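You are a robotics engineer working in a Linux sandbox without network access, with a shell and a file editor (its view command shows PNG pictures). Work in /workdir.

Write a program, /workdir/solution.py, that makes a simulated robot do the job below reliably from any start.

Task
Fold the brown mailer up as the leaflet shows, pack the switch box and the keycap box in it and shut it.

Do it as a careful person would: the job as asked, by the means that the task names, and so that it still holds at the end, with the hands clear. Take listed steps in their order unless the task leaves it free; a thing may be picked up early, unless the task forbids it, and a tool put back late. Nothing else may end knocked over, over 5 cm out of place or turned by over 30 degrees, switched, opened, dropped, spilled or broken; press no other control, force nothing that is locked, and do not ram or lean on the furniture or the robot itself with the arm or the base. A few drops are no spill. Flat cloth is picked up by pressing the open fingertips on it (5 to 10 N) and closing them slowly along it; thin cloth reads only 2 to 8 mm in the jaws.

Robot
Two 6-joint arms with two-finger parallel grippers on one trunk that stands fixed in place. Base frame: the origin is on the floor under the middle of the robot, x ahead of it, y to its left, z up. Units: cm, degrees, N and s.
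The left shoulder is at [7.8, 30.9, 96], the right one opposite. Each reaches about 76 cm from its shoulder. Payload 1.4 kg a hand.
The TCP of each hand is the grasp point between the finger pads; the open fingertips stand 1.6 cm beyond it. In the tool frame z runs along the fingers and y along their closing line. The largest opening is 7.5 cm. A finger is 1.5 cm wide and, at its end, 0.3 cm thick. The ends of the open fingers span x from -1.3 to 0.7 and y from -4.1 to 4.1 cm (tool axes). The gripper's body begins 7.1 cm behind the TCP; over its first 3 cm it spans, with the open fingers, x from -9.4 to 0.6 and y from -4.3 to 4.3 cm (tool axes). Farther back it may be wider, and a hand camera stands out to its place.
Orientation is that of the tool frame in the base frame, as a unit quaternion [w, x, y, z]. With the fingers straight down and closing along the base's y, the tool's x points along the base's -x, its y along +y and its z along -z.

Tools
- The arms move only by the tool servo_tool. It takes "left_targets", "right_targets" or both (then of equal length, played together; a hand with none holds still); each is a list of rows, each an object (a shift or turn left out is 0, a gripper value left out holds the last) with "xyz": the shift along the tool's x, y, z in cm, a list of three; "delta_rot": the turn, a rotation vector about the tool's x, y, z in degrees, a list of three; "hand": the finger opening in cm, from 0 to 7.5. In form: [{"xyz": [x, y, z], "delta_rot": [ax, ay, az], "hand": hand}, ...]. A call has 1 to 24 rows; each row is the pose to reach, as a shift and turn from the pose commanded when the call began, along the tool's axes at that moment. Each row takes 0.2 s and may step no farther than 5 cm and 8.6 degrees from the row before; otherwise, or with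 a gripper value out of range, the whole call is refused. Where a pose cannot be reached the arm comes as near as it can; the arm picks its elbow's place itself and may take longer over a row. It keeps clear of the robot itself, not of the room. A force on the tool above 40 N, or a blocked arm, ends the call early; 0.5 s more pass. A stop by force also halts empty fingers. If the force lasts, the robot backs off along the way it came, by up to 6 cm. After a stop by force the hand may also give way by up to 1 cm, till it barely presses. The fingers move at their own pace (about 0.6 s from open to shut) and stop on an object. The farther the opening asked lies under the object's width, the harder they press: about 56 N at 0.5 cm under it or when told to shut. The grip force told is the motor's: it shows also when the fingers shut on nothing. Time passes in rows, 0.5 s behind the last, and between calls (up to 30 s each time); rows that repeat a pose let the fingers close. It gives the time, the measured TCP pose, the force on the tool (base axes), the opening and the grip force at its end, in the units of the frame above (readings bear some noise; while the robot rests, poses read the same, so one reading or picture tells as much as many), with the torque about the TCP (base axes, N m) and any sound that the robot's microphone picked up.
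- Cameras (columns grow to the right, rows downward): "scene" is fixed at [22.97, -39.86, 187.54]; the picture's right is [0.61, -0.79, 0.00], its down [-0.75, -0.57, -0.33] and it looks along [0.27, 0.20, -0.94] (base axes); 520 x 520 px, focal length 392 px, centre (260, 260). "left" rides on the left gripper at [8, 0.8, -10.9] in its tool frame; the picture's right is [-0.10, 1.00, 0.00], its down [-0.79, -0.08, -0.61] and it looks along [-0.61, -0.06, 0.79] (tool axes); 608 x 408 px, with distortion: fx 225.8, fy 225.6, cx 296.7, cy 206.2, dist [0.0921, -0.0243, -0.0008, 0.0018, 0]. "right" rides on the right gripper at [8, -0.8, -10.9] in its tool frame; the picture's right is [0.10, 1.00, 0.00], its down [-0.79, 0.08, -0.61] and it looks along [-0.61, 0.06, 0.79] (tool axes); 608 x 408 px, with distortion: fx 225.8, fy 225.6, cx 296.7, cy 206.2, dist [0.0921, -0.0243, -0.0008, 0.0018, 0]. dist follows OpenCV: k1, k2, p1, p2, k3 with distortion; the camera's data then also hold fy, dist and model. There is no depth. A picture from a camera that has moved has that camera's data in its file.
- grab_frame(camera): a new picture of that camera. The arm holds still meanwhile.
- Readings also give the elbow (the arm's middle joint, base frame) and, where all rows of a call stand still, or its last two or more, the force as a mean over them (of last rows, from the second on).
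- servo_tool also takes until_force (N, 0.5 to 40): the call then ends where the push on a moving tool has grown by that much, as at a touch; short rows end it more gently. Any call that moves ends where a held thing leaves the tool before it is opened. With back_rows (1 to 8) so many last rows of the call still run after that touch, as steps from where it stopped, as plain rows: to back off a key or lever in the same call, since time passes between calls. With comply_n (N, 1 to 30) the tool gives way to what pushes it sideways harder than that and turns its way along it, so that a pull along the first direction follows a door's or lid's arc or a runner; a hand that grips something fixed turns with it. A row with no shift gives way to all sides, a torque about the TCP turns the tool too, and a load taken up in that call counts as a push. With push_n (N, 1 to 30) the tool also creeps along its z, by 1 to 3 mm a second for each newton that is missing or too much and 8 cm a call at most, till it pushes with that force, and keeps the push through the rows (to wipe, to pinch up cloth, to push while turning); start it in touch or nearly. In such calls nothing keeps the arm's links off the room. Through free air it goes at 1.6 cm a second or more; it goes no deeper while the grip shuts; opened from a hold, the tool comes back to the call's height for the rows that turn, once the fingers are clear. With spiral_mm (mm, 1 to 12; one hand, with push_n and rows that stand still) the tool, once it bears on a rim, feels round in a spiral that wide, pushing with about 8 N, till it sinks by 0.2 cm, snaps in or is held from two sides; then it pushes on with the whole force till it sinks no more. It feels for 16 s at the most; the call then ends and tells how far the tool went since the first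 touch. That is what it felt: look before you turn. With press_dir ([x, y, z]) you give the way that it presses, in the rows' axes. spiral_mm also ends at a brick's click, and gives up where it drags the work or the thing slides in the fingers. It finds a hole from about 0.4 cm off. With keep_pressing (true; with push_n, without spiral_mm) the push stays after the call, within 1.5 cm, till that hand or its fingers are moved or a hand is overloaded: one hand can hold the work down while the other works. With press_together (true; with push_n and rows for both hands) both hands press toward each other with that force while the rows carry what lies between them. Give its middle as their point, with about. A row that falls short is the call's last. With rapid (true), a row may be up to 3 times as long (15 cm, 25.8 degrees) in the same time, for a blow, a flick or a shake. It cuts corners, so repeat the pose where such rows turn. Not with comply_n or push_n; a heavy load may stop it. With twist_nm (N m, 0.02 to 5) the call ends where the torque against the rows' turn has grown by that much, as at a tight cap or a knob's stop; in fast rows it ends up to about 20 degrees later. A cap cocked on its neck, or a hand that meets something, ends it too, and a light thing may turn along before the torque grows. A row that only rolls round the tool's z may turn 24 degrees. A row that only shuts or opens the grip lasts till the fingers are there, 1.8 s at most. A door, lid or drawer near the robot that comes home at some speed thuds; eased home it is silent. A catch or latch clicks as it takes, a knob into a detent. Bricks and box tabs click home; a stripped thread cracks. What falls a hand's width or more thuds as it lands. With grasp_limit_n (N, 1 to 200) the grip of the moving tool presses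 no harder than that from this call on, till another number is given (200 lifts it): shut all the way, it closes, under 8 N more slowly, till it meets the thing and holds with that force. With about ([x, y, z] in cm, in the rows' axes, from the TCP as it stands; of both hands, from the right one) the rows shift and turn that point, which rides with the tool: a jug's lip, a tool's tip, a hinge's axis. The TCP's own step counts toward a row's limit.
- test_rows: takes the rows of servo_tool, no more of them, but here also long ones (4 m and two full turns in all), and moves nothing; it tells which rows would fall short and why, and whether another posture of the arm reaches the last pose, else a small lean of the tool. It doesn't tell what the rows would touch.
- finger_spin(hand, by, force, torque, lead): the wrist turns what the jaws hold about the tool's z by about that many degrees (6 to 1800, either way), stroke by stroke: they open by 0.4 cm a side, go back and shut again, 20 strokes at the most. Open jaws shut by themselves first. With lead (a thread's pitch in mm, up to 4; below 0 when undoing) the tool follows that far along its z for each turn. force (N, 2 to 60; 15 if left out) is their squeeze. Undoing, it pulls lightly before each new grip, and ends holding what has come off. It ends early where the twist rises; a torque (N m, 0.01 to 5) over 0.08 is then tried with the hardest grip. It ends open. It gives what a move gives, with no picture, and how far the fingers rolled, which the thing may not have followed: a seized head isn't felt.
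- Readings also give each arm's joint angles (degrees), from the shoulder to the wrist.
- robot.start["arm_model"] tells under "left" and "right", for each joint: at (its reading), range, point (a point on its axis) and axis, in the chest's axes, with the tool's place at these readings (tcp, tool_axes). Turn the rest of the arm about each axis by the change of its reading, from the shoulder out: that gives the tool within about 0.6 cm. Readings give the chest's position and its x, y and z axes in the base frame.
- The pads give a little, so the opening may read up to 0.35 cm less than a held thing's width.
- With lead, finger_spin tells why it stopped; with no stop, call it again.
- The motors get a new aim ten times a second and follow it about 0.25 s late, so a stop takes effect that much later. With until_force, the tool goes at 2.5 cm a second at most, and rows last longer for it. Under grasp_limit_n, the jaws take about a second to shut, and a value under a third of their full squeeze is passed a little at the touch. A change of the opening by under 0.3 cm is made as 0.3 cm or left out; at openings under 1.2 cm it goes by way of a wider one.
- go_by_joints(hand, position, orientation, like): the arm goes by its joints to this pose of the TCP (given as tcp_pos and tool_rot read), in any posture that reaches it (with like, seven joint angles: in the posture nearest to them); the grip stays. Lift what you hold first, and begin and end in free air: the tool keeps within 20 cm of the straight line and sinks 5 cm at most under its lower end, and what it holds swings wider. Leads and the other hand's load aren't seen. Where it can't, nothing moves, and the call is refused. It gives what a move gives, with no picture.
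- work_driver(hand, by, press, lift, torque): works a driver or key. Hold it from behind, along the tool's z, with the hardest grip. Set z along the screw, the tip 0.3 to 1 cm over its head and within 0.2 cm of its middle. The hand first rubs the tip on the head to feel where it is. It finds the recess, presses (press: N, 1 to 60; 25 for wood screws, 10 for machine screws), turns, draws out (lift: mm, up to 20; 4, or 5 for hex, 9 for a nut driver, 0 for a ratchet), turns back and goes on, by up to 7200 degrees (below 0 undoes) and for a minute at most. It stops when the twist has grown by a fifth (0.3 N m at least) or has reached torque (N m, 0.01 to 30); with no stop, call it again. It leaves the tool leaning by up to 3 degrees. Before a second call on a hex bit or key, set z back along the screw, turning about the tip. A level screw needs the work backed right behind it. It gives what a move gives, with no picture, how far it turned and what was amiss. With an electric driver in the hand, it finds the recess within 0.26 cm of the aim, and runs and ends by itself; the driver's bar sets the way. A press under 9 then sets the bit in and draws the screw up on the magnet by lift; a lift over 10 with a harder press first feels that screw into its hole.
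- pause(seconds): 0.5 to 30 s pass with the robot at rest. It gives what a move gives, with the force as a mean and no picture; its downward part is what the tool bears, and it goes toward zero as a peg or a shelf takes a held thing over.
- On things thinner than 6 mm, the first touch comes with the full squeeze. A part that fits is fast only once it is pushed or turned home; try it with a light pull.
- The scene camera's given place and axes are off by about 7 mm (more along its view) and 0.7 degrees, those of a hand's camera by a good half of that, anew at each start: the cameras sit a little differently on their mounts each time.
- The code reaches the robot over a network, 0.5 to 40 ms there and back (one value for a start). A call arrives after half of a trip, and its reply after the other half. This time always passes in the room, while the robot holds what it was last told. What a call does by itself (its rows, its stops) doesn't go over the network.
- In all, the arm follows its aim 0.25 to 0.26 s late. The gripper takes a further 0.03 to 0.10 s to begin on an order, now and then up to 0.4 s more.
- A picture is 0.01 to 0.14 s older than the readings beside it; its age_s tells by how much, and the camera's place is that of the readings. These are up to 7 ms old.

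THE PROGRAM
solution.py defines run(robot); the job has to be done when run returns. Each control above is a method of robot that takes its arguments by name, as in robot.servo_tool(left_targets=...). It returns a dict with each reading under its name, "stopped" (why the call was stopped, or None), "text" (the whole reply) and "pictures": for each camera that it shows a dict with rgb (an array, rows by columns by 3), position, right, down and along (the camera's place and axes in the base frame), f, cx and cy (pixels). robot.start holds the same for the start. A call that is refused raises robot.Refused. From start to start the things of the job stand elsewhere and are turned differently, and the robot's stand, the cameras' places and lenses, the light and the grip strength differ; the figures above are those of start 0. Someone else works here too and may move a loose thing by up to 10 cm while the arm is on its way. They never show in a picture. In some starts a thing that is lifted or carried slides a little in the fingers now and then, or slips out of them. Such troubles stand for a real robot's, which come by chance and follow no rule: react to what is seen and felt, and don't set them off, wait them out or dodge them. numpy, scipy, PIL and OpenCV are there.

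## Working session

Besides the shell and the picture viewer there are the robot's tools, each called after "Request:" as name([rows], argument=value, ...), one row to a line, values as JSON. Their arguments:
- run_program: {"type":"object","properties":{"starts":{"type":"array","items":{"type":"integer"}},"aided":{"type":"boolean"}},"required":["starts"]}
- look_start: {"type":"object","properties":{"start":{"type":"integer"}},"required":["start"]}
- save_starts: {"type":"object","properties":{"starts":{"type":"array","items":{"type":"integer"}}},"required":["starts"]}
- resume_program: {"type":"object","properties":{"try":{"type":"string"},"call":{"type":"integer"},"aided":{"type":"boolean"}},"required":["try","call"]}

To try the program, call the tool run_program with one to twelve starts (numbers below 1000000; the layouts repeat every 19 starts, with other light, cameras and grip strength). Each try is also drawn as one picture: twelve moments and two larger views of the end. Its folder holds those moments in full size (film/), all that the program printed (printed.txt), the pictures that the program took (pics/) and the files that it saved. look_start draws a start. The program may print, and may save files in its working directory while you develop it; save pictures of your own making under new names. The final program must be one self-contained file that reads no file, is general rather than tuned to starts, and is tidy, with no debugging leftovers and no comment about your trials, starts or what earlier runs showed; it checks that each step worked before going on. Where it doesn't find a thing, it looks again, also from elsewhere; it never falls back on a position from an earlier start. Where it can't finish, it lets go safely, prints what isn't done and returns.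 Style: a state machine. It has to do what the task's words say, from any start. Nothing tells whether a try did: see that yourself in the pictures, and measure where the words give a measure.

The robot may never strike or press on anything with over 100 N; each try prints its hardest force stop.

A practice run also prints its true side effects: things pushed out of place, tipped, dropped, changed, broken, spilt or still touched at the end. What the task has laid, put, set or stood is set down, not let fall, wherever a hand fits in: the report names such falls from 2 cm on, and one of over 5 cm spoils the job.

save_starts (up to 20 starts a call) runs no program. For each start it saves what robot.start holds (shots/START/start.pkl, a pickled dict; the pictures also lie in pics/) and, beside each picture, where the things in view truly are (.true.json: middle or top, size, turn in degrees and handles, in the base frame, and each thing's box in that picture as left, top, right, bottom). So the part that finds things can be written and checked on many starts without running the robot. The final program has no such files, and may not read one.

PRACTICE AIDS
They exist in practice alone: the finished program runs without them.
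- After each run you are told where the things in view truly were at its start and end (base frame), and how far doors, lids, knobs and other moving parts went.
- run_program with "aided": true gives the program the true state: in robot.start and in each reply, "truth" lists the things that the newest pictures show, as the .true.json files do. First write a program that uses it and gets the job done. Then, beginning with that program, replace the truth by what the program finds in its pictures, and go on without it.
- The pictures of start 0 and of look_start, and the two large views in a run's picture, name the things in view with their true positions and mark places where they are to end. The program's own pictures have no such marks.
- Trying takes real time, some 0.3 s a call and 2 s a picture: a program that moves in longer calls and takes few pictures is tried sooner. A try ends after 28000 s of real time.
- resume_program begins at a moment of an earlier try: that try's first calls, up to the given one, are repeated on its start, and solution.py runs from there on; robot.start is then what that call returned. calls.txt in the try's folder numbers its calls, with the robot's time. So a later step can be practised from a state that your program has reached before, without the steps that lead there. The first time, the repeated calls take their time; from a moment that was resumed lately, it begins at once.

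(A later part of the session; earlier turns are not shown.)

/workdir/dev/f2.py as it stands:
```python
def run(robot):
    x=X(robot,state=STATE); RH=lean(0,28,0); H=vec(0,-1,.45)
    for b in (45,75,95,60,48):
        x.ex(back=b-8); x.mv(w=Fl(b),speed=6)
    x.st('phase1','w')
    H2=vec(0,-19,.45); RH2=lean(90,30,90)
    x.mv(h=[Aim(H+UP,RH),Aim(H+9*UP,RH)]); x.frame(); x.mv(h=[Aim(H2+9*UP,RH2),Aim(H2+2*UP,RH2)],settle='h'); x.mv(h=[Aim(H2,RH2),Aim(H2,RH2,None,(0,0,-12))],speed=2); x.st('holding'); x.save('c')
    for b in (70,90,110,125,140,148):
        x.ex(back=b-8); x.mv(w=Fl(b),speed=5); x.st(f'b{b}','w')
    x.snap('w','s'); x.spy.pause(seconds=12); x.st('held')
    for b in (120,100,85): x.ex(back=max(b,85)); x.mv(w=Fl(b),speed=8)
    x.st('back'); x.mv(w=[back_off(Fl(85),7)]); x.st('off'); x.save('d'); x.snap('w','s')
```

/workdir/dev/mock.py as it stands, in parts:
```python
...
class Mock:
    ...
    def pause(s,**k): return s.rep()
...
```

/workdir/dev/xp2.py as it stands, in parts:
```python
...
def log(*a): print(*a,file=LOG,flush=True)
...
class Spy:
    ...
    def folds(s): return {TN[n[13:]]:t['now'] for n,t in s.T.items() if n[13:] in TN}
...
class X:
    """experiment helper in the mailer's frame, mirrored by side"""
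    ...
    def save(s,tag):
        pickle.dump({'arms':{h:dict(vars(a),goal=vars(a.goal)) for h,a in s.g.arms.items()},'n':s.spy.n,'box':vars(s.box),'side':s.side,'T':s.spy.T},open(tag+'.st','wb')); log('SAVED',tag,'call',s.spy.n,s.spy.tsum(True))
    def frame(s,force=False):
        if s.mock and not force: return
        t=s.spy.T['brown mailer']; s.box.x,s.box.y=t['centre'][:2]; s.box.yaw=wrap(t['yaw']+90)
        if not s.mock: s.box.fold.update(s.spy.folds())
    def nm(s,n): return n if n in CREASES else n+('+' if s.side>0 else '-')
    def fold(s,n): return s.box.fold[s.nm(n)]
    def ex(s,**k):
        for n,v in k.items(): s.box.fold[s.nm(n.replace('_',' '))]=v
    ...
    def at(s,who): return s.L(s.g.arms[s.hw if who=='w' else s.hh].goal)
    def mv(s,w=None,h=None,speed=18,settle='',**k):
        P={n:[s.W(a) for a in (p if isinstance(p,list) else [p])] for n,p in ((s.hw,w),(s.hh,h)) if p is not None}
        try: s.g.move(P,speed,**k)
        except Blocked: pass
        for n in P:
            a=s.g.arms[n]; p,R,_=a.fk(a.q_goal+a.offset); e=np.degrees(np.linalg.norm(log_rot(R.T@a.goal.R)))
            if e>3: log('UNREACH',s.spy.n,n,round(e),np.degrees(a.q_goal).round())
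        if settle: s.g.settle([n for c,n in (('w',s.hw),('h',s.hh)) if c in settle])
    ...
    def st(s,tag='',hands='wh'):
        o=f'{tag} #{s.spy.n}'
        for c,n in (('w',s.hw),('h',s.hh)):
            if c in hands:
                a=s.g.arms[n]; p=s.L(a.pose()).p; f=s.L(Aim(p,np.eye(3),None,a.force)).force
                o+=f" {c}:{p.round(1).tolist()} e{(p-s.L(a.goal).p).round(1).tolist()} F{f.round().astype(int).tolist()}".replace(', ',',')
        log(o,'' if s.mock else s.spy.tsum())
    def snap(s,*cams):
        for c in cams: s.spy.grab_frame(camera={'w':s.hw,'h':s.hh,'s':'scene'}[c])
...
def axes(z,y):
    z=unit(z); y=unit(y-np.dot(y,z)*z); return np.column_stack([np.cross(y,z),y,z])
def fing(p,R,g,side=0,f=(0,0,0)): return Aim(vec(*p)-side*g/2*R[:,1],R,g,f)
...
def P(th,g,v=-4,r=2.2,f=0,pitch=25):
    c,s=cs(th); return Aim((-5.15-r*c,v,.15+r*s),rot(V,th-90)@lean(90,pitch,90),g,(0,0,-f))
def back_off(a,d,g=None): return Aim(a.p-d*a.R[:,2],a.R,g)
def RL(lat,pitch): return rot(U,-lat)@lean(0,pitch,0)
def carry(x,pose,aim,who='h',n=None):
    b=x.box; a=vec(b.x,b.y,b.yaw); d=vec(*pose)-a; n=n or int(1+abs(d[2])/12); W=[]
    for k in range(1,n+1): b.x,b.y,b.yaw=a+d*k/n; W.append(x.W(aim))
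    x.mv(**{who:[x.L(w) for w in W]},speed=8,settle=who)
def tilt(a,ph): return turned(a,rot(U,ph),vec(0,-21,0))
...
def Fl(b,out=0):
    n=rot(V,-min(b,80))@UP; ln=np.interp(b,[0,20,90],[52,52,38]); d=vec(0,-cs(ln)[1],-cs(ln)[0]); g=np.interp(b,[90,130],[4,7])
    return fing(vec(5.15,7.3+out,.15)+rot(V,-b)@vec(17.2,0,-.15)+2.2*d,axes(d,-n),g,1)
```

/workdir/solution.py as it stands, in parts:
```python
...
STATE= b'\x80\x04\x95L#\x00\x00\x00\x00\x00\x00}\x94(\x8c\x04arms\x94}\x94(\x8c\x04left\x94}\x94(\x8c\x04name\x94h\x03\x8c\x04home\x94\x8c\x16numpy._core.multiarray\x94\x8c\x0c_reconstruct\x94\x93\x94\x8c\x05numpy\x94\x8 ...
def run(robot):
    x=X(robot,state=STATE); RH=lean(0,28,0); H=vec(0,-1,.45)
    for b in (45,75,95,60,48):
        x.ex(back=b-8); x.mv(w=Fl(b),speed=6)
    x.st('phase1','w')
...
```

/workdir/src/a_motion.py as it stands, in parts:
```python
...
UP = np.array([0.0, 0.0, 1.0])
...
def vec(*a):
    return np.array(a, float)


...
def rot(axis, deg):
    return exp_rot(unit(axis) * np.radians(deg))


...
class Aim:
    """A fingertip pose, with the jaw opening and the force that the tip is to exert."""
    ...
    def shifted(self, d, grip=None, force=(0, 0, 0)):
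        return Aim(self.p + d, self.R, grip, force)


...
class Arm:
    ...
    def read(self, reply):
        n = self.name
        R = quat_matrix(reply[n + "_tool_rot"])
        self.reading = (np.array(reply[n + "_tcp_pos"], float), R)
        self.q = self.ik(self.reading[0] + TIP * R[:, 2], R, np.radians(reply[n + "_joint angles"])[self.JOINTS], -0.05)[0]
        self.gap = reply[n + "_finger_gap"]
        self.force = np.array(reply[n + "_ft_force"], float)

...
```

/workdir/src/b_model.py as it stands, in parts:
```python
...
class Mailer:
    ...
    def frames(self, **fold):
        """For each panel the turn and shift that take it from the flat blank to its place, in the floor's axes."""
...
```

```bash
cd /workdir && python3 - <<'EOF'
s=open('dev/xp2.py').read()
s=s.replace("rot(V,-b)@vec(17.2,0,-.15)+2.2*d,axes(d,-n),g,1)","rot(V,-b)@vec(17.4,0,-.15)+np.interp(b,[9,35,90,130],[2.2,4.2,4.2,3.2])*d,axes(d,-n),g,1)")
open('dev/xp2.py','w').write(s)
s=open('dev/f2.py').read()
s=s.replace("""    for b in (45,75,95,60,48):
        x.ex(back=b-8); x.mv(w=Fl(b),speed=6)
""","""    for bs in ((20,30,45),(60,),(75,),(85,95),(80,65,50)):
        x.ex(back=bs[-1]-8); x.mv(w=[Fl(b) for b in bs],speed=6); x.st(f'b{bs[-1]}','w')
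""")
open('dev/f2.py','w').write(s)
EOF
dev/mk f2 runs/030_start18/b.st
```

```text
CLOSE 103 {lf:L: 0.7, lf:T: 0.3}|b45 #103|CLOSE 104 {lf:T: 0.4}|b60 #104|CLOSE 105 {lf:L: 0.8, lf:T: 0.4}|b75 #105|CLOSE 106 {lf:L: 0.7, lf:T: 0.4}|b95 #106|b50 #107|phase1 #107|holding #113|SAVED c call 113 M44.0,-1.8,0.1 27 B=7 F=84 L=5|CLOSE 114 {lf:L: 0.8, lf:T: 0.4}|b70 #114|CLOSE 115 {lf:L: 0.6, lf:T: 0.4}|b90 #115|CLOSE 116 {lf:L: 0.7, lf:T: 0.4}|b110 #116|CLOSE 117 {lf:L: 0.9, lf:T: 0.4}|b125 #117|CLOSE 118 {lf:L: 0.8, lf:T: 0.3}|b140 #118|CLOSE 119 {lf:T: 0.4}|b148 #119|held #122|CLOSE 123 {lB:T: 0.6, lf:T: 0.3}|CLOSE 124 {lf:L: 0.9, lf:T: 0.4}|CLOSE 125 {lf:L: 0.7, lf:T: 0.3}|back #125|off #126|SAVED d call 126 M44.0,-1.8,0.1 27 B=7 F=84 L=5|
```

Request:
resume_program(try="030_start18", call=102, aided=true)

```text
start 18: the program ran to its end; ended at 516 s after 23 calls; force stops 0; side effects: mailer right inner is still touched; picture: runs/032_start18/film.png
truly, at the start (base frame, cm): brown mailer middle [46.7, -5.1, 74.1], turned -65.0 degrees; switch box middle [43.2, 23.0, 74.8], turned 169.0 degrees; brown mailer inside top [47.1, -4.9, 74.3], turned -65.0 degrees; keycap box middle [44.4, -28.8, 74.8], turned -149.0 degrees; screen spray middle [44.0, 45.6, 79.5], turned -90.0 degrees; air blower middle [43.5, 52.3, 79.8], turned -90.0 degrees; red lens brush middle [43.0, 58.8, 78.8], turned -90.0 degrees; putty pot middle [52.5, 48.3, 76.9], turned -90.0 degrees; folded teal t-shirt middle [56.4, -52.6, 76.9], turned -89.0 degrees; lens fluid bottle middle [53.0, 55.3, 77.4], turned -90.0 degrees; folded black t-shirt middle [58.1, -52.1, 74.9], turned -91.0 degrees; cleaning caddy middle [53.3, 52.8, 75.2], turned -90.0 degrees; brown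 mailer left inner wall middle [39.2, 11.3, 74.1], turned to -0.0 degrees (shut 90.0, open 0.0); brown mailer left wall top middle [40.5, 8.5, 74.1], turned to -0.0 degrees (shut 90.0, open 0.0); brown mailer right front ear middle [44.1, -18.2, 74.1], turned to -0.0 degrees (shut 90.0, open 0.0)
truly, at the end (base frame, cm): brown mailer middle [43.6, -2.2, 74.2], turned -62.0 degrees; switch box middle [38.2, 24.9, 74.8], turned 145.0 degrees; brown mailer inside top [43.9, -2.0, 74.3], turned -62.0 degrees; keycap box middle [43.8, -29.1, 74.8], turned -144.0 degrees; brown mailer right inner wall middle [52.0, -18.2, 74.1], turned to 0.2 degrees (shut 90.0, open 0.0); brown mailer right wall top middle [50.5, -15.4, 74.1], turned to -0.2 degrees (shut 90.0, open 0.0); brown mailer right outer wall middle [49.0, -12.6, 74.1], turned to -0.0 degrees (shut 90.0, open 0.0); brown mailer tuck flap middle [48.6, 0.5, 92.4], turned to 0.8 degrees (shut 90.0, open 0.0); brown mailer right back ear middle [53.5, -9.1, 76.9], turned to -1.1 degrees (shut 90.0, open 0.0); brown mailer left lid wing middle [44.2, 9.2, 84.9], turned to 0.3 degrees (shut 90.0, open 0.0); brown mailer right front ear middle [43.7, -14.2, 76.9], turned to -1.0 degrees (shut 90.0, open 0.0); brown mailer right lid wing middle [53.3, -8.2, 84.9], turned to 1.0 degrees (shut 90.0, open 0.0); brown mailer lid middle [48.8, 0.5, 84.9], turned to 8.9 degrees (shut 90.0, open 0.0); brown mailer left back ear middle [43.5, 9.9, 76.9], turned to -1.1 degrees (shut 90.0, open 0.0); brown mailer back wall middle [48.5, 0.4, 77.0], turned to 82.2 degrees (shut 90.0, open 0.0); brown mailer front wall middle [38.8, -4.7, 77.0], turned to 84.1 degrees (shut 90.0, open 0.0)
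truly, parts that move: brown mailer left inner wall turns from 90 (shut) to 0 (open) degrees: -0 at the start, -0 to -0 on the way, -0 at the end; brown mailer left wall top turns from 90 (shut) to 0 (open) degrees: -0 at the start, -0 to 0.1 on the way, 0.1 at the end; brown mailer right front ear turns from 90 (shut) to 0 (open) degrees: -0 at the start, -1.1 to -0 on the way, -1 at the end; brown mailer front wall turns from 90 (shut) to 0 (open) degrees: 84.1 at the start, 84.1 to 84.1 on the way, 84.1 at the end; brown mailer tuck flap turns from 90 (shut) to 0 (open) degrees: 0.2 at the start, -0.1 to 3.1 on the way, 0.8 at the end; brown mailer left lid wing turns from 90 (shut) to 0 (open) degrees: 0.3 at the start, 0.3 to 0.3 on the way, 0.3 at the end; brown mailer lid turns from 90 (shut) to 0 (open) degrees: 5 at the start, 2.5 to 20 on the way, 8.9 at the end; brown mailer back wall turns from 90 (shut) to 0 (open) degrees: 6.6 at the start, 6.6 to 138.4 on the way, 82.2 at the end
```

```bash
cd /workdir && dev/see 4 2
```

```text
b45 #103 w:[17.2,4.6,9.8] e[1.3,1.2,-0.6] F[11,-3,-1] M44.1,-1.8,0.1 27 B=31 T=3 F=84 L=12
b60 #104 w:[13.1,4.5,12.6] e[1.0,0.7,-0.1] F[9,-5,-1] M44.1,-1.8,0.1 27 B=49
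b75 #105 w:[8.6,4.6,14.0] e[0.8,0.3,0.0] F[6,-4,-1] M44.1,-1.8,0.1 27 B=65
  call 106 ['the right forearm leant on something, up to 6 N']
b95 #106 w:[3.1,4.7,15.0] e[1.5,0.1,0.6] F[5,-2,2] M44.1,-1.8,0.1 27 B=85 T=-0 L=9
b50 #107 w:[14.9,3.5,11.1] e[0.1,-0.1,-0.1] F[-8,6,-1] M44.1,-1.8,0.1 27 B=50 L=3
phase1 #107 w:[14.9,3.5,11.1] e[0.1,-0.1,-0.1] F[-8,6,-1] M44.1,-1.8,0.1 27
holding #110 w:[15.2,3.7,11.1] e[0.2,-0.1,-0.1] F[-5,3,0] h:[-0.2,-19.1,-0.0] e[-0.2,-0.1,-0.5] F[1,0,13] M43.7,-2.1,0.2 28 B=48
SAVED c call 110 M43.7,-2.1,0.2 28 B=48 F=84 L=2
b70 #111 w:[9.7,4.3,13.7] e[0.4,0.2,0.1] F[6,-4,1] M43.6,-2.1,0.3 28 t1 B=65 L=4
b90 #112 w:[3.9,4.6,14.3] e[0.6,0.0,-0.1] F[4,-4,-1] M43.6,-2.1,0.2 28 B=83
b110 #113 w:[-2.7,4.7,14.1] e[0.7,-0.1,0.3] F[5,-4,0] M43.6,-2.2,0.2 28 B=106
b125 #114 w:[-7.1,4.8,12.5] e[0.9,-0.2,0.4] F[4,-7,-1] M43.6,-2.2,0.2 28 B=123
b140 #115 w:[-10.7,4.5,9.8] e[0.9,-0.5,0.7] F[2,0,3] M43.6,-2.2,0.2 28 B=136 L=11
b148 #116 w:[-12.2,4.0,8.2] e[0.8,-1.0,1.0] F[2,1,4] M43.6,-2.2,0.2 28 B=138 be+=-4 be-=-4 L=20
held #119 w:[-12.2,4.0,8.2] e[0.8,-1.0,1.0] F[2,1,4] h:[-0.2,-19.1,-0.0] e[-0.2,-0.1,-0.5] F[0,1,13] M43.6,-2.2,0.2 28 be-=-7
back #122 w:[4.9,4.5,14.3] e[0.1,0.1,-0.1] F[-3,4,-1] h:[-0.2,-19.1,-0.0] e[-0.2,-0.1,-0.5] F[-1,1,12] M43.6,-2.2,0.2 28 B=82 be+=-1 be-=-1 L=9
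off #123 w:[4.9,9.0,20.0] e[0.1,0.2,0.2] F[2,-3,-2] h:[-0.2,-19.1,-0.0] e[-0.2,-0.1,-0.5] F[0,0,14] M43.6,-2.2,0.2 28
SAVED d call 123 M43.6,-2.2,0.2 28 B=82 F=84 L=9
```

```bash
cd /workdir && cat >> dev/xp2.py <<'EOF'
def on(x,name,u,v,w=0,**fold):
    """point of a panel (given for the + side) in the mirrored box frame"""
    F=x.box.frames(**{x.nm(k.replace('_',' ')):a for k,a in fold.items()}); R,t=F[x.nm(name)]; m=vec(1,x.side,1)
    return (R@(m*vec(u,v,w))+t)*m
EA=[0,30,60,90,120,150]
def Ear(x,which,e,r=3.4,z=2.6,off=.5):
    lat,pit={'back':((48,48,48,48,35,15),(0,5,10,25,42,50)),'front':((10,10,20,25,30,30),(42,40,35,30,25,18))}[which]
    sg=1 if which=='back' else -1
    return Aim(on(x,which+' ear',sg*(5.15+z),8.5+r,-off,**{which+'_ear':e}),RL(np.interp(e,EA,lat),np.interp(e,EA,pit)),0)
def grab_front(x,v=-4):
    x.frame(); F=x.fold('front'); a=P(F,3,v)
    x.mv(h=[a.shifted(9*UP,3),a.shifted(4.5*UP,3)],settle='h'); x.mv(h=[a,P(F,0,v),P(F,0,v),P(F,0,v),P(F,0,v),P(88,0,v)],speed=8); x.ex(front=88)
def ear(x,which,top=150,hold=8):
    a=Ear(x,which,-12); x.mv(w=[back_off(a,9,0),back_off(a,4,0)],settle='w'); x.mv(w=a,speed=8); x.st('at ear','w')
    for es in ((15,30),(45,60),(75,90),(105,120),(135,top)):
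        x.ex(**{which+'_ear':es[-1]}); x.mv(w=[Ear(x,which,e) for e in es],speed=4); x.st(f'e{es[-1]}','w')
    x.snap('w','h'); x.spy.pause(seconds=hold); x.ex(**{which+'_ear':90})
    x.mv(w=[Ear(x,which,e) for e in (135,120,100,80)],speed=8); x.st('back','w'); x.mv(w=back_off(Ear(x,which,80),8)); x.st('off','w')
EOF
cat > dev/f3.py <<'EOF'
def run(robot):
    x=X(robot,state=STATE); x.ex(back=82,lid=9,front=84)
    x.mv(w=Aim((2,22,22),RL(30,10),0))
    a=x.at('h'); x.mv(h=[a.shifted(UP),a.shifted(11*UP,3)])
    grab_front(x,-4.5); x.st('pinched','h')
    carry(x,(45,0,0),P(88,0,-4.5)); x.st('carried','h'); x.frame(); x.save('e')
    ear(x,'back'); x.frame(); ear(x,'front'); x.snap('w','h'); x.save('f')
EOF
dev/mk f3 runs/032_start18/d.st
```

```text
UNREACH 125 right 3 [   8.   54.   50.   81.   61. -114.]|CLOSE 130 {rf:F: 0.4}|pinched #130|CLOSE 131 {rf:F: 0.4, rf:fe-: 0.4}|CLOSE 132 {rf:F: 0.4}|CLOSE 133 {rf:F: 0.4}|CLOSE 134 {rf:F: 0.4}|carried #134|SAVED e call 134 M43.6,-2.2,0.2 28 B=82 F=84 L=9|at ear #139|e30 #140|e60 #141|e90 #142|e120 #143|e150 #144|back #148|off #149|at ear #154|e30 #155|e60 #156|e90 #157|CLOSE 158 {lf:fe+: 0.6}|e120 #158|CLOSE 159 {lf:F: 0.8, lf:fe+: 0.4}|e150 #159|CLOSE 163 {lf:fe+: 0.4}|back #163|off #164|SAVED f call 166 M43.6,-2.2,0.2 28 B=82 F=84 L=9|
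```

Request:
resume_program(try="032_start18", call=123, aided=true)

```text
start 18: the program ran to its end; ended at 577 s after 39 calls; force stops 0; side effects: mailer front is still touched; picture: runs/033_start18/film.png
truly, at the start (base frame, cm): brown mailer middle [46.7, -5.1, 74.1], turned -65.0 degrees; switch box middle [43.2, 23.0, 74.8], turned 169.0 degrees; brown mailer inside top [47.1, -4.9, 74.3], turned -65.0 degrees; keycap box middle [44.4, -28.8, 74.8], turned -149.0 degrees; screen spray middle [44.0, 45.6, 79.5], turned -90.0 degrees; air blower middle [43.5, 52.3, 79.8], turned -90.0 degrees; red lens brush middle [43.0, 58.8, 78.8], turned -90.0 degrees; putty pot middle [52.5, 48.3, 76.9], turned -90.0 degrees; folded teal t-shirt middle [56.4, -52.6, 76.9], turned -89.0 degrees; lens fluid bottle middle [53.0, 55.3, 77.4], turned -90.0 degrees; folded black t-shirt middle [58.1, -52.1, 74.9], turned -91.0 degrees; cleaning caddy middle [53.3, 52.8, 75.2], turned -90.0 degrees; brown mailer left inner wall middle [39.2, 11.3, 74.1], turned to -0.0 degrees (shut 90.0, open 0.0); brown mailer left wall top middle [40.5, 8.5, 74.1], turned to -0.0 degrees (shut 90.0, open 0.0); brown mailer right front ear middle [44.1, -18.2, 74.1], turned to -0.0 degrees (shut 90.0, open 0.0)
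truly, at the end (base frame, cm): brown mailer middle [45.3, -0.2, 74.2], turned -91.0 degrees; switch box middle [38.1, 25.3, 74.8], turned 146.0 degrees; brown mailer inside top [45.7, -0.2, 74.3], turned -91.0 degrees; keycap box middle [43.8, -29.1, 74.8], turned -144.0 degrees; brown mailer right front ear middle [39.8, -10.8, 76.9], turned to -1.0 degrees (shut 90.0, open 0.0); brown mailer front wall middle [40.0, -0.1, 77.0], turned to 87.9 degrees (shut 90.0, open 0.0); brown mailer right outer wall middle [45.0, -11.9, 74.2], turned to 0.8 degrees (shut 90.0, open 0.0); brown mailer left front ear middle [42.4, 8.8, 77.0], turned to 79.5 degrees (shut 90.0, open 0.0); brown mailer right wall top middle [45.0, -15.1, 74.2], turned to -0.2 degrees (shut 90.0, open 0.0); brown mailer left outer wall middle [45.5, 11.6, 74.2], turned to -0.1 degrees (shut 90.0, open 0.0); brown mailer left wall top middle [45.5, 14.8, 74.2], turned to 0.1 degrees (shut 90.0, open 0.0); brown mailer right back ear middle [51.3, -11.0, 76.7], turned to -1.1 degrees (shut 90.0, open 0.0); brown mailer back wall middle [51.6, -0.3, 76.8], turned to 66.5 degrees (shut 90.0, open 0.0); brown mailer left back ear middle [49.7, 8.7, 77.6], turned to 79.2 degrees (shut 90.0, open 0.0); brown mailer left inner wall middle [45.6, 18.0, 74.2], turned to -0.0 degrees (shut 90.0, open 0.0); brown mailer right inner wall middle [44.9, -18.3, 74.3], turned to 0.2 degrees (shut 90.0, open 0.0)
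truly, parts that move: brown mailer left inner wall turns from 90 (shut) to 0 (open) degrees: -0 at the start, -0 to -0 on the way, -0 at the end; brown mailer left wall top turns from 90 (shut) to 0 (open) degrees: -0 at the start, -0 to 0.1 on the way, 0.1 at the end; brown mailer right front ear turns from 90 (shut) to 0 (open) degrees: -0 at the start, -1.1 to -0 on the way, -1 at the end; brown mailer front wall turns from 90 (shut) to 0 (open) degrees: 84.1 at the start, 84 to 92.7 on the way, 87.9 at the end; brown mailer tuck flap turns from 90 (shut) to 0 (open) degrees: 0.2 at the start, -0.1 to 3.1 on the way, 0.8 at the end; brown mailer left lid wing turns from 90 (shut) to 0 (open) degrees: 0.3 at the start, 0.3 to 0.3 on the way, 0.3 at the end; brown mailer lid turns from 90 (shut) to 0 (open) degrees: 5 at the start, 2.5 to 20 on the way, 8 at the end; brown mailer back wall turns from 90 (shut) to 0 (open) degrees: 6.6 at the start, 6.6 to 139.1 on the way, 66.5 at the end
```

```bash
cd /workdir && dev/see 6 3
```

```text
UNREACH 125 right 3 [   8.   54.   50.   81.   61. -114.]
pinched #128 h:[-5.2,-4.5,2.5] e[-0.0,-0.0,0.1] F[-5,0,0] M43.7,-2.1,0.2 28 t1 B=81 F=87 L=9
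carried #132 h:[-5.1,-4.5,2.4] e[0.2,-0.0,0.1] F[-2,-2,1] M45.4,-0.1,0.2 0 B=79
SAVED e call 132 M45.4,-0.1,0.2 0 B=79 F=87 L=8
at ear #136 w:[6.9,11.8,2.4] e[-0.1,0.1,-0.0] F[6,1,0] M45.4,-0.1,0.2 0
e30 #137 w:[5.0,12.0,2.9] e[0.4,0.2,-0.0] F[7,1,-3] M45.3,0.0,0.6 0 t4 B=84 be+=12 F=92
e60 #138 w:[4.1,11.5,3.2] e[1.0,0.7,-0.0] F[6,2,-3] M45.2,0.0,0.6 0 t5 be+=28
e90 #139 w:[2.9,10.0,3.1] e[0.6,0.8,-0.3] F[6,3,-2] M45.1,-0.1,0.5 0 t3 be+=71
e120 #140 w:[2.5,8.1,2.9] e[0.0,0.7,-0.4] F[5,0,-5] M45.2,-0.1,0.2 0 B=82 be+=111 F=88
e150 #141 w:[3.2,6.6,2.8] e[-0.2,0.7,-0.3] F[-5,4,2] M45.2,-0.1,0.2 -1 B=66 be+=134
back #145 w:[2.5,9.7,3.2] e[0.0,-0.0,-0.1] F[-6,-1,4] M45.2,-0.1,0.2 -1 be+=84
off #146 w:[-0.2,15.3,8.3] e[0.1,-0.0,-0.1] F[5,-1,-3] M45.2,-0.1,0.2 -1 be+=79
at ear #150 w:[-6.7,11.5,2.7] e[-0.1,-0.1,-0.0] F[-4,1,2] M45.2,-0.1,0.2 -1
e30 #151 w:[-5.1,12.1,2.1] e[-1.0,0.3,-0.7] F[-6,1,2] M45.3,-0.1,0.2 -1 fe+=17
e60 #152 w:[-3.7,11.4,2.2] e[-1.1,0.6,-0.7] F[-5,1,2] M45.4,-0.1,0.2 -2 fe+=41
e90 #153 w:[-2.6,9.8,2.3] e[-0.7,0.6,-0.6] F[-5,2,1] M45.4,-0.1,0.2 -2 fe+=75
e120 #154 w:[-2.3,8.2,2.4] e[-0.3,0.9,-0.5] F[-5,2,1] M45.3,-0.2,0.2 -1 fe+=109
e150 #155 w:[-2.5,6.7,2.7] e[0.5,0.8,-0.2] F[-4,3,0] M45.3,-0.2,0.2 -1 fe+=135
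back #159 w:[-2.0,9.8,2.9] e[0.1,0.1,-0.0] F[4,-1,-1] M45.3,-0.2,0.2 -1 fe+=80
off #160 w:[-6.1,12.2,9.1] e[0.2,-0.2,-0.1] F[4,-2,0] M45.3,-0.2,0.2 -1
SAVED f call 162 M45.3,-0.2,0.2 -1 B=66 be+=79 F=88 fe+=80 L=8
```

View /workdir/tmp/a.png

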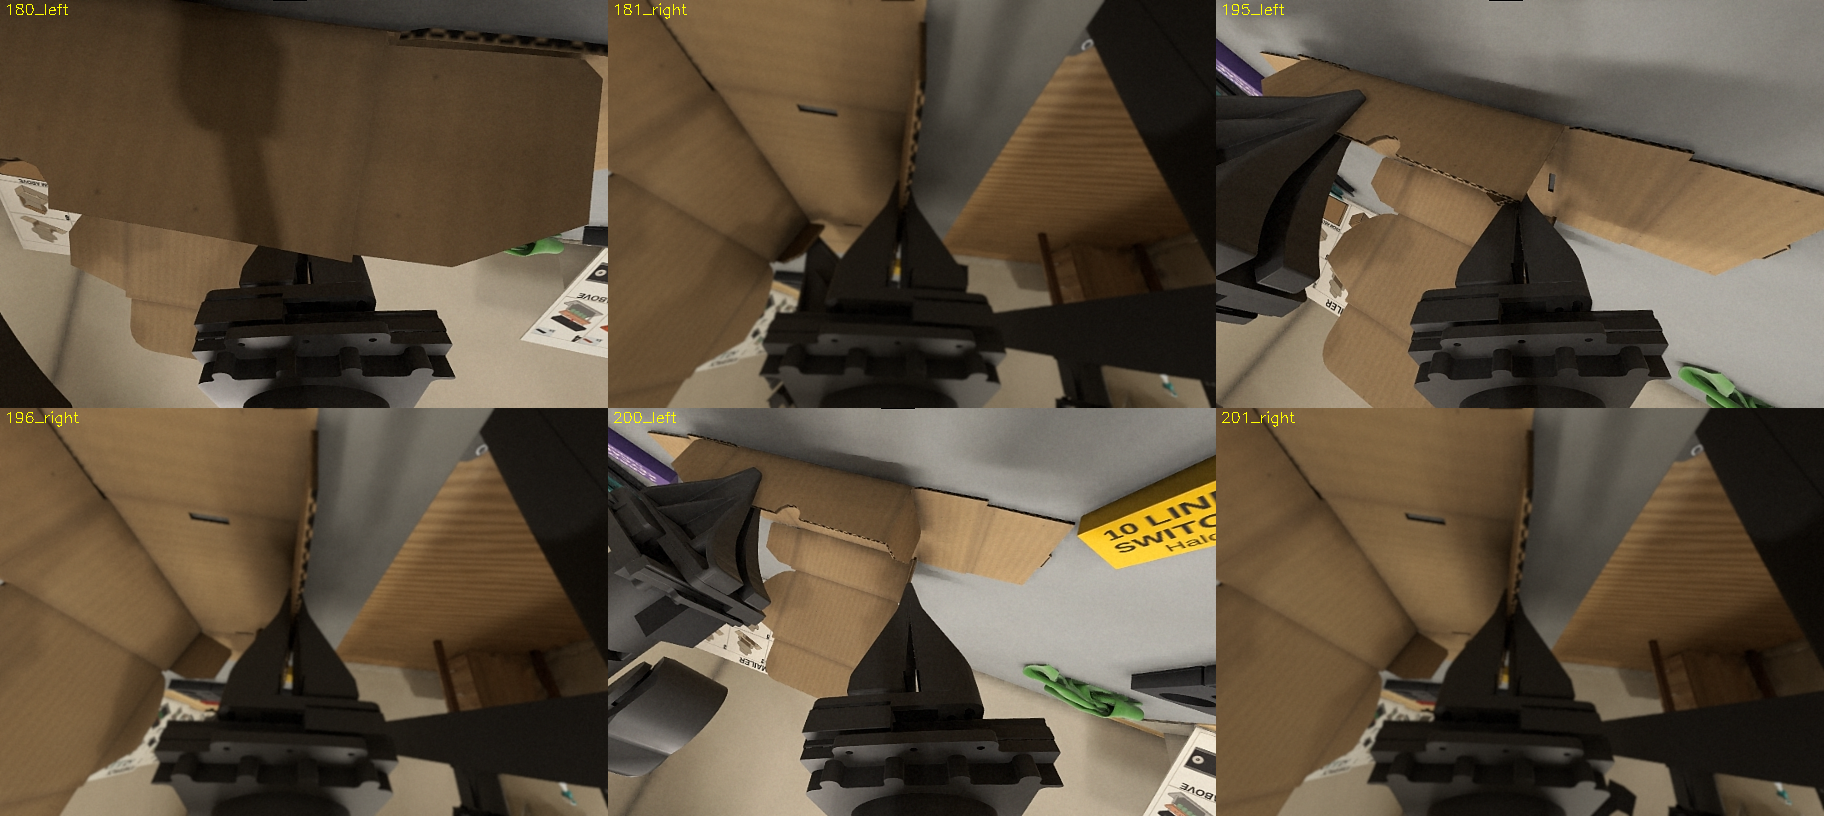

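```bash
cd /workdir && cat > dev/f4.py <<'EOF'
def run(robot):
    x=X(robot,state=STATE); x.frame()
    def B(t): log(t,x.spy.folds().get('back'),x.spy.folds().get('lid'))
    x.mv(w=[Fl(b) for b in (70,90,110,125,140,148)],speed=6)
    for hold in (0.5,8,30,90,240):
        t=hold
        while t>0: x.spy.pause(seconds=min(t,30)); t-=30
        x.snap('s'); B(f'held {hold}')
        x.mv(w=[Fl(b) for b in (135,120,100,90)],speed=8); x.snap('s'); B('  released')
        x.spy.pause(seconds=10); x.snap('s'); B('  10 s later')
        if hold<200: x.mv(w=[Fl(b) for b in (110,125,140,148)],speed=6)
    for k in range(3): x.spy.pause(seconds=30); x.snap('s'); B('  30 s later')
    x.mv(w=[back_off(Fl(90),7)]); x.st('off'); x.save('d')
EOF
dev/mk f4 runs/032_start18/c.st >/dev/null
```

```text
(no output)
```

Request:
resume_program(try="032_start18", call=110, aided=true)

```text
start 18: the program ran to its end; ended at 1049 s after 52 calls; force stops 0; side effects: mailer right inner is still touched; picture: runs/034_start18/film.png
truly, at the start (base frame, cm): brown mailer middle [46.7, -5.1, 74.1], turned -65.0 degrees; switch box middle [43.2, 23.0, 74.8], turned 169.0 degrees; brown mailer inside top [47.1, -4.9, 74.3], turned -65.0 degrees; keycap box middle [44.4, -28.8, 74.8], turned -149.0 degrees; screen spray middle [44.0, 45.6, 79.5], turned -90.0 degrees; air blower middle [43.5, 52.3, 79.8], turned -90.0 degrees; red lens brush middle [43.0, 58.8, 78.8], turned -90.0 degrees; putty pot middle [52.5, 48.3, 76.9], turned -90.0 degrees; folded teal t-shirt middle [56.4, -52.6, 76.9], turned -89.0 degrees; lens fluid bottle middle [53.0, 55.3, 77.4], turned -90.0 degrees; folded black t-shirt middle [58.1, -52.1, 74.9], turned -91.0 degrees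; cleaning caddy middle [53.3, 52.8, 75.2], turned -90.0 degrees; brown mailer left inner wall middle [39.2, 11.3, 74.1], turned to -0.0 degrees (shut 90.0, open 0.0); brown mailer left wall top middle [40.5, 8.5, 74.1], turned to -0.0 degrees (shut 90.0, open 0.0); brown mailer right front ear middle [44.1, -18.2, 74.1], turned to -0.0 degrees (shut 90.0, open 0.0)
truly, at the end (base frame, cm): brown mailer middle [43.4, -2.3, 74.2], turned -62.0 degrees; switch box middle [38.2, 24.9, 74.8], turned 145.0 degrees; brown mailer inside top [43.8, -2.1, 74.3], turned -62.0 degrees; keycap box middle [43.8, -29.1, 74.8], turned -144.0 degrees; brown mailer right inner wall middle [52.0, -18.3, 74.1], turned to 0.2 degrees (shut 90.0, open 0.0); brown mailer right wall top middle [50.5, -15.5, 74.1], turned to -0.2 degrees (shut 90.0, open 0.0); brown mailer right outer wall middle [49.0, -12.7, 74.2], turned to -0.0 degrees (shut 90.0, open 0.0); brown mailer right back ear middle [53.4, -9.2, 76.9], turned to -1.0 degrees (shut 90.0, open 0.0); brown mailer tuck flap middle [47.8, 0.0, 92.4], turned to 0.5 degrees (shut 90.0, open 0.0); brown mailer right front ear middle [43.5, -14.5, 76.9], turned to -0.6 degrees (shut 90.0, open 0.0); brown mailer left lid wing middle [43.7, 8.9, 84.9], turned to -0.0 degrees (shut 90.0, open 0.0); brown mailer right lid wing middle [52.9, -8.4, 84.9], turned to -0.0 degrees (shut 90.0, open 0.0); brown mailer lid middle [48.3, 0.3, 84.9], turned to 12.3 degrees (shut 90.0, open 0.0); brown mailer left back ear middle [43.3, 9.8, 76.9], turned to -1.0 degrees (shut 90.0, open 0.0); brown mailer back wall middle [48.3, 0.3, 77.0], turned to 82.3 degrees (shut 90.0, open 0.0); brown mailer front wall middle [38.4, -5.0, 77.0], turned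 to 79.2 degrees (shut 90.0, open 0.0)
truly, parts that move: brown mailer left inner wall turns from 90 (shut) to 0 (open) degrees: -0 at the start, -0 to -0 on the way, -0 at the end; brown mailer left wall top turns from 90 (shut) to 0 (open) degrees: -0 at the start, -0 to 0.1 on the way, 0.1 at the end; brown mailer right front ear turns from 90 (shut) to 0 (open) degrees: -0 at the start, -1.1 to -0 on the way, -0.6 at the end; brown mailer front wall turns from 90 (shut) to 0 (open) degrees: 84.1 at the start, 79.2 to 84.1 on the way, 79.2 at the end; brown mailer tuck flap turns from 90 (shut) to 0 (open) degrees: 0.2 at the start, -0.1 to 3.1 on the way, 0.5 at the end; brown mailer left lid wing turns from 90 (shut) to 0 (open) degrees: 0.3 at the start, 0 to 0.3 on the way, -0 at the end; brown mailer lid turns from 90 (shut) to 0 (open) degrees: 5 at the start, 2.5 to 26.1 on the way, 12.3 at the end; brown mailer back wall turns from 90 (shut) to 0 (open) degrees: 6.6 at the start, 6.6 to 138.2 on the way, 82.3 at the end
```

```bash
cd /workdir && cat $(ls -d runs/* | tail -1)/log.txt | cut -c1-200
```

```text
held 0.5 138.2 21.5
  released 85.4 8.8
  10 s later 85.1 8.8
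held 8 85.1 22.9
  released 84.8 10.7
  10 s later 84.4 10.7
held 30 84.4 23.1
  released 84.6 11.1
  10 s later 84.2 11.1
held 90 84.2 25.2
  released 83.1 12.2
  10 s later 82.7 12.2
held 240 82.7 25.6
  released 82.4 12.5
  10 s later 82.3 12.5
  30 s later 82.3 12.4
  30 s later 82.3 12.4
  30 s later 82.3 12.3
off #162 w:[3.6,9.0,20.2] e[0.3,0.1,0.3] F[-1,-2,-2] h:[-0.4,-19.2,-0.0] e[-0.3,-0.2,-0.5] F[0,0,13] M43.4,-2.3,0.2 28 B=82 F=79 L=12
SAVED d call 162 M43.4,-2.3,0.2 28 B=82 F=79 L=12
```

```bash
cd /workdir && cat >> dev/xp2.py <<'EOF'
def Sd(x,o,ph=0,r=4.0,out=0,u=0):
    """worker's -v finger on the outside of the inner panel"""
    t=o+ph
    lat=np.interp(t,[0,40,90,180,240],[48,45,30,10,0]); pit=np.interp(t,[0,40,90,130],[0,10,25,30]); g=np.interp(t,[150,180,225,270],[0,5.5,5.5,2.2])
    off=np.interp(t,[0,40,150,180,230],[.8,.45,.35,.1,0])
    p=on(x,'inner',u,15.32+r,-off,outer=o,top=ph/2,inner=ph/2)+out*V
    return fing(p,RL(lat,pit),g,-1)
def push_back(x):
    B=x.fold('back')
    x.mv(w=[Fl(B-14,out=9).shifted(2*UP,4),Fl(B-14,out=6)],settle='w'); x.mv(w=[Fl(B-14),Fl(80),Fl(98)],speed=6); x.st('pushed back','w'); x.ex(back=82)
    x.mv(w=[Fl(78),Fl(78,out=8)],speed=10); x.st('off','w')
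EOF
cat > dev/f5.py <<'EOF'
def run(robot):
    x=X(robot,state=STATE); x.ex(back=66,lid=8,front=88,back_ear=80,front_ear=80); x.frame()
    x.mv(w=Aim((0,20,18),RL(40,10),0)); push_back(x); x.save('g')
    PH=P(90,0,-4.5)
    x.mv(h=tilt(PH,6),speed=5,settle='h'); x.st('tilted','h')
    a=Aim((0,23.5,1.3),RL(48,0),0)
    x.mv(w=[Aim((0,26,14),RL(48,0),0),a.shifted(2*UP)],settle='w'); x.mv(w=[a,a.shifted(-4.3*V)],speed=4); x.snap('w'); x.st('under')
    x.mv(h=PH,speed=4,settle='h'); x.st('lowered'); x.save('h')
    for os in ((15,),(30,45),(60,75),(90,)):
        x.ex(outer=os[-1]); x.mv(w=[Sd(x,o) for o in os],speed=4); x.st(f'o{os[-1]}','w')
    x.snap('w','h'); x.save('i')
    for ps in ((20,),(40,),(60,),(75,90),(105,120),(135,150)):
        x.ex(top=ps[-1]/2,inner=ps[-1]/2); x.mv(w=[Sd(x,90,p) for p in ps],speed=4); x.snap('h'); x.st(f'p{ps[-1]}','w')
    x.save('j')
EOF
dev/mk f5 runs/033_start18/f.st
```

```text
CLOSE 164 {l:ik: -7.7}|UNREACH 164 left 7 [ 10.  73.  21.  67.  44. -43.]|CLOSE 165 {l:ik: -6.8}|CLOSE 166 {l:ik: -6.8}|CLOSE 167 {l:ik: -6.8}|CLOSE 168 {l:ik: -7.9, lf:L: 0.3, lB:T: 0.4, lf:T: 0.3}|pushed back #168|CLOSE 169 {lf:L: 0.6, lf:T: 0.4}|off #169|SAVED g call 169 M45.3,-0.2,0.2 -1 B=66 be+=79 F=88 fe+=80 L=8|CLOSE 170 {rf:F: 0.5}|tilted #173|under #179|CLOSE 180 {rf:F: 0.5}|CLOSE 181 {rf:F: 0.5}|CLOSE 182 {rf:F: 0.5}|CLOSE 183 {rf:F: 0.5}|lowered #183|SAVED h call 183 M45.3,-0.2,0.2 -1 B=66 be+=79 F=88 fe+=80 L=8|o15 #184|o45 #185|o75 #186|o90 #187|SAVED i call 189 M45.3,-0.2,0.2 -1 B=66 be+=79 F=88 fe+=80 L=8|p20 #191|p40 #193|p60 #195|p90 #197|p120 #199|p150 #201|SAVED j call 201 M45.3,-0.2,0.2 -1 B=66 be+=79 F=88 fe+=80 L=8|
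```

```bash
cd /workdir && cat >> dev/xp2.py <<'EOF'
def Lp(b,out=0,r=9.): return Aim(vec(5.15,7+out,.15)+rot(V,-b)@vec(r,0,-.8),RL(50,min(0,(b-90)*.4)),0)
def push_back(x):
    B=x.fold('back')
    x.mv(w=[Lp(B-16,out=9)],settle='w'); x.mv(w=[Lp(B-16),Lp(80),Lp(97)],speed=6); x.st('pushed back','w'); x.ex(back=82)
    x.mv(w=[Lp(72),Lp(72,out=9)],speed=10); x.st('off','w')
EOF
dev/mk f5 runs/033_start18/f.st
```

```text
CLOSE 164 {l:ik: -14.4}|UNREACH 164 left 14 [ -1.  82.  21.  84.  35. -12.]|CLOSE 165 {l:ik: -14.4}|CLOSE 166 {l:ik: -14.4}|CLOSE 167 {l:ik: -14.4}|CLOSE 168 {l:ik: -13.7, lf:w+: 0.3}|pushed back #168|CLOSE 169 {lf:w+: 0.7, l:ik: -6.3}|UNREACH 169 left 6 [ 0. 80. 21. 80. 38. -4.]|off #169|SAVED g call 169 M45.3,-0.2,0.2 -1 B=66 be+=79 F=88 fe+=80 L=8|CLOSE 170 {rf:F: 0.5}|tilted #173|CLOSE 174 {l:ik: -5.1}|under #179|CLOSE 180 {rf:F: 0.5}|CLOSE 181 {rf:F: 0.5}|CLOSE 182 {rf:F: 0.5}|CLOSE 183 {rf:F: 0.5}|lowered #183|SAVED h call 183 M45.3,-0.2,0.2 -1 B=66 be+=79 F=88 fe+=80 L=8|o15 #184|o45 #185|o75 #186|o90 #187|SAVED i call 189 M45.3,-0.2,0.2 -1 B=66 be+=79 F=88 fe+=80 L=8|p20 #191|p40 #193|p60 #195|p90 #197|p120 #199|p150 #201|SAVED j call 201 M45.3,-0.2,0.2 -1 B=66 be+=79 F=88 fe+=80 L=8|
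```

Request:
resume_program(try="033_start18", call=162, aided=true)

```text
start 18: the program ran to its end; ended at 613 s after 36 calls; force stops 0; side effects: mailer front is still touched; mailer left side is still touched; mailer left roll is still touched; mailer left inner is still touched; picture: runs/035_start18/film.png
truly, at the start (base frame, cm): brown mailer middle [46.7, -5.1, 74.1], turned -65.0 degrees; switch box middle [43.2, 23.0, 74.8], turned 169.0 degrees; brown mailer inside top [47.1, -4.9, 74.3], turned -65.0 degrees; keycap box middle [44.4, -28.8, 74.8], turned -149.0 degrees; screen spray middle [44.0, 45.6, 79.5], turned -90.0 degrees; air blower middle [43.5, 52.3, 79.8], turned -90.0 degrees; red lens brush middle [43.0, 58.8, 78.8], turned -90.0 degrees; putty pot middle [52.5, 48.3, 76.9], turned -90.0 degrees; folded teal t-shirt middle [56.4, -52.6, 76.9], turned -89.0 degrees; lens fluid bottle middle [53.0, 55.3, 77.4], turned -90.0 degrees; folded black t-shirt middle [58.1, -52.1, 74.9], turned -91.0 degrees; cleaning caddy middle [53.3, 52.8, 75.2], turned -90.0 degrees; brown mailer left inner wall middle [39.2, 11.3, 74.1], turned to -0.0 degrees (shut 90.0, open 0.0); brown mailer left wall top middle [40.5, 8.5, 74.1], turned to -0.0 degrees (shut 90.0, open 0.0); brown mailer right front ear middle [44.1, -18.2, 74.1], turned to -0.0 degrees (shut 90.0, open 0.0)
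truly, at the end (base frame, cm): brown mailer middle [46.0, -0.4, 74.2], turned -92.0 degrees; switch box middle [38.1, 25.3, 74.8], turned 146.0 degrees; brown mailer inside top [46.4, -0.4, 74.3], turned -92.0 degrees; brown mailer left inner wall middle [46.2, 5.0, 80.0], turned to 24.4 degrees (shut 90.0, open 0.0); brown mailer left wall top middle [46.3, 8.1, 80.1], turned to 68.4 degrees (shut 90.0, open 0.0); brown mailer left outer wall middle [46.3, 8.4, 77.1], turned to 90.4 degrees (shut 90.0, open 0.0); brown mailer right front ear middle [40.3, -10.9, 77.0], turned to -0.9 degrees (shut 90.0, open 0.0); brown mailer front wall middle [40.7, -0.2, 77.0], turned to 88.3 degrees (shut 90.0, open 0.0); brown mailer left front ear middle [43.3, 8.2, 77.0], turned to 89.9 degrees (shut 90.0, open 0.0); brown mailer left back ear middle [50.6, 7.7, 77.6], turned to 96.7 degrees (shut 90.0, open 0.0); brown mailer right outer wall middle [45.6, -12.1, 74.3], turned to 0.9 degrees (shut 90.0, open 0.0); brown mailer left lid wing middle [55.6, 9.1, 84.1], turned to -1.4 degrees (shut 90.0, open 0.0); brown mailer back wall middle [52.4, -0.6, 76.8], turned to 64.6 degrees (shut 90.0, open 0.0); brown mailer right wall top middle [45.5, -15.4, 74.3], turned to 1.3 degrees (shut 90.0, open 0.0); brown mailer lid middle [55.2, -0.7, 84.2], turned to 6.7 degrees (shut 90.0, open 0.0); brown mailer right back ear middle [52.0, -11.3, 76.7], turned to -1.0 degrees (shut 90.0, open 0.0)
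truly, parts that move: brown mailer left inner wall turns from 90 (shut) to 0 (open) degrees: -0 at the start, -0 to 24.4 on the way, 24.4 at the end; brown mailer left wall top turns from 90 (shut) to 0 (open) degrees: -0 at the start, -0 to 68.4 on the way, 68.4 at the end; brown mailer right front ear turns from 90 (shut) to 0 (open) degrees: -0 at the start, -1 to -0 on the way, -0.9 at the end; brown mailer right inner wall turns from 90 (shut) to 0 (open) degrees: 0.2 at the start, 0.2 to 1.6 on the way, 1.6 at the end; brown mailer right wall top turns from 90 (shut) to 0 (open) degrees: -0.2 at the start, -0.2 to 1.9 on the way, 1.3 at the end; brown mailer right outer wall turns from 90 (shut) to 0 (open) degrees: -0 at the start, -0 to 2.5 on the way, 0.9 at the end; brown mailer tuck flap turns from 90 (shut) to 0 (open) degrees: 0.8 at the start, 0.8 to 0.8 on the way, 0.8 at the end; brown mailer right back ear turns from 90 (shut) to 0 (open) degrees: -1.1 at the start, -1.1 to -1 on the way, -1 at the end
```

```bash
cd /workdir && dev/see 9 3
```

```text
UNREACH 164 left 14 [ -1.  82.  21.  84.  35. -12.]
pushed back #168 w:[5.5,9.0,8.1] e[0.6,2.0,-1.1] F[11,5,-3] M46.1,-1.3,0.6 -6 t5 B=67 be+=79 F=93 fe+=79 L=8
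UNREACH 169 left 6 [ 1. 80. 21. 80. 38. -3.]
off #169 w:[8.7,16.0,8.6] e[-0.0,0.0,0.1] F[10,0,-2] M45.7,-0.1,0.3 -2 t1 B=64 F=87
SAVED g call 169 M45.7,-0.1,0.3 -2 t1 B=64 be+=79 F=87 fe+=79 L=8
tilted #173 h:[-5.2,-4.9,4.1] e[-0.1,-0.1,0.0] F[-4,-3,0] M45.3,-0.3,1.9 -1 t8 F=86 o-=2 t-=2
under #179 w:[-0.0,19.5,1.1] e[-0.0,0.3,-0.2] F[6,4,-3] h:[-5.2,-4.9,4.1] e[-0.0,-0.1,-0.0] F[-3,-2,1] M45.4,-0.3,1.9 -1 t8
lowered #180 w:[-0.0,19.5,1.1] e[-0.0,0.3,-0.2] F[5,3,-2] h:[-5.2,-4.5,2.4] e[-0.1,0.0,0.1] F[-5,-4,2] M45.4,-0.2,0.2 -1 F=90 i+=5 o+=10 t+=6
SAVED h call 180 M45.4,-0.2,0.2 -1 B=64 be+=79 F=90 fe+=79 i+=5 L=7 o+=10 t+=6 t-=2
o15 #181 w:[0.1,19.5,1.9] e[0.1,0.3,-0.2] F[5,3,-2] M45.4,-0.3,0.2 -1 o+=12
o45 #182 w:[0.3,17.2,6.8] e[0.3,0.5,-0.3] F[6,3,-3] M45.4,-0.3,0.2 -1 fe+=82 i+=11 o+=31 t+=12
o75 #183 w:[0.1,12.6,10.0] e[0.1,0.5,-0.2] F[2,2,0] M45.4,-0.3,0.2 -1 fe+=87 i+=7 o+=65 t+=8
o90 #184 w:[0.1,9.8,10.5] e[0.1,0.4,-0.1] F[4,1,0] M45.4,-0.3,0.2 -1 be+=85 o+=81
SAVED i call 186 M45.4,-0.3,0.2 -1 B=64 be+=85 F=89 fe+=89 i+=7 L=7 o+=81 t+=8
p20 #188 w:[0.1,8.3,10.4] e[0.1,0.5,-0.1] F[-1,1,-2] M45.4,-0.3,0.2 -1 be+=89 o+=90
p40 #190 w:[0.3,7.2,10.0] e[0.3,0.8,0.1] F[-3,4,2] M45.4,-0.3,0.2 -1 i+=12 t+=15
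p60 #192 w:[0.3,6.0,9.1] e[0.3,0.7,0.1] F[-5,6,1] M45.4,-0.3,0.2 -1 t+=34
p90 #194 w:[0.4,6.5,7.0] e[0.4,-0.5,0.8] F[1,0,3] M45.4,-0.3,0.2 -1 be+=91 i+=14 t+=65
p120 #196 w:[0.7,6.5,6.3] e[0.7,-0.9,2.1] F[-6,4,10] M45.6,-0.3,0.2 -2 i+=21 o+=88 t+=68
p150 #198 w:[1.3,6.8,6.1] e[1.3,-1.4,3.3] F[-9,3,14] M46.0,-0.4,0.2 -2 be+=97 i+=24 o+=90
SAVED j call 198 M46.0,-0.4,0.2 -2 B=65 be+=97 F=88 fe+=90 i+=24 L=7 o+=90 t+=68
```

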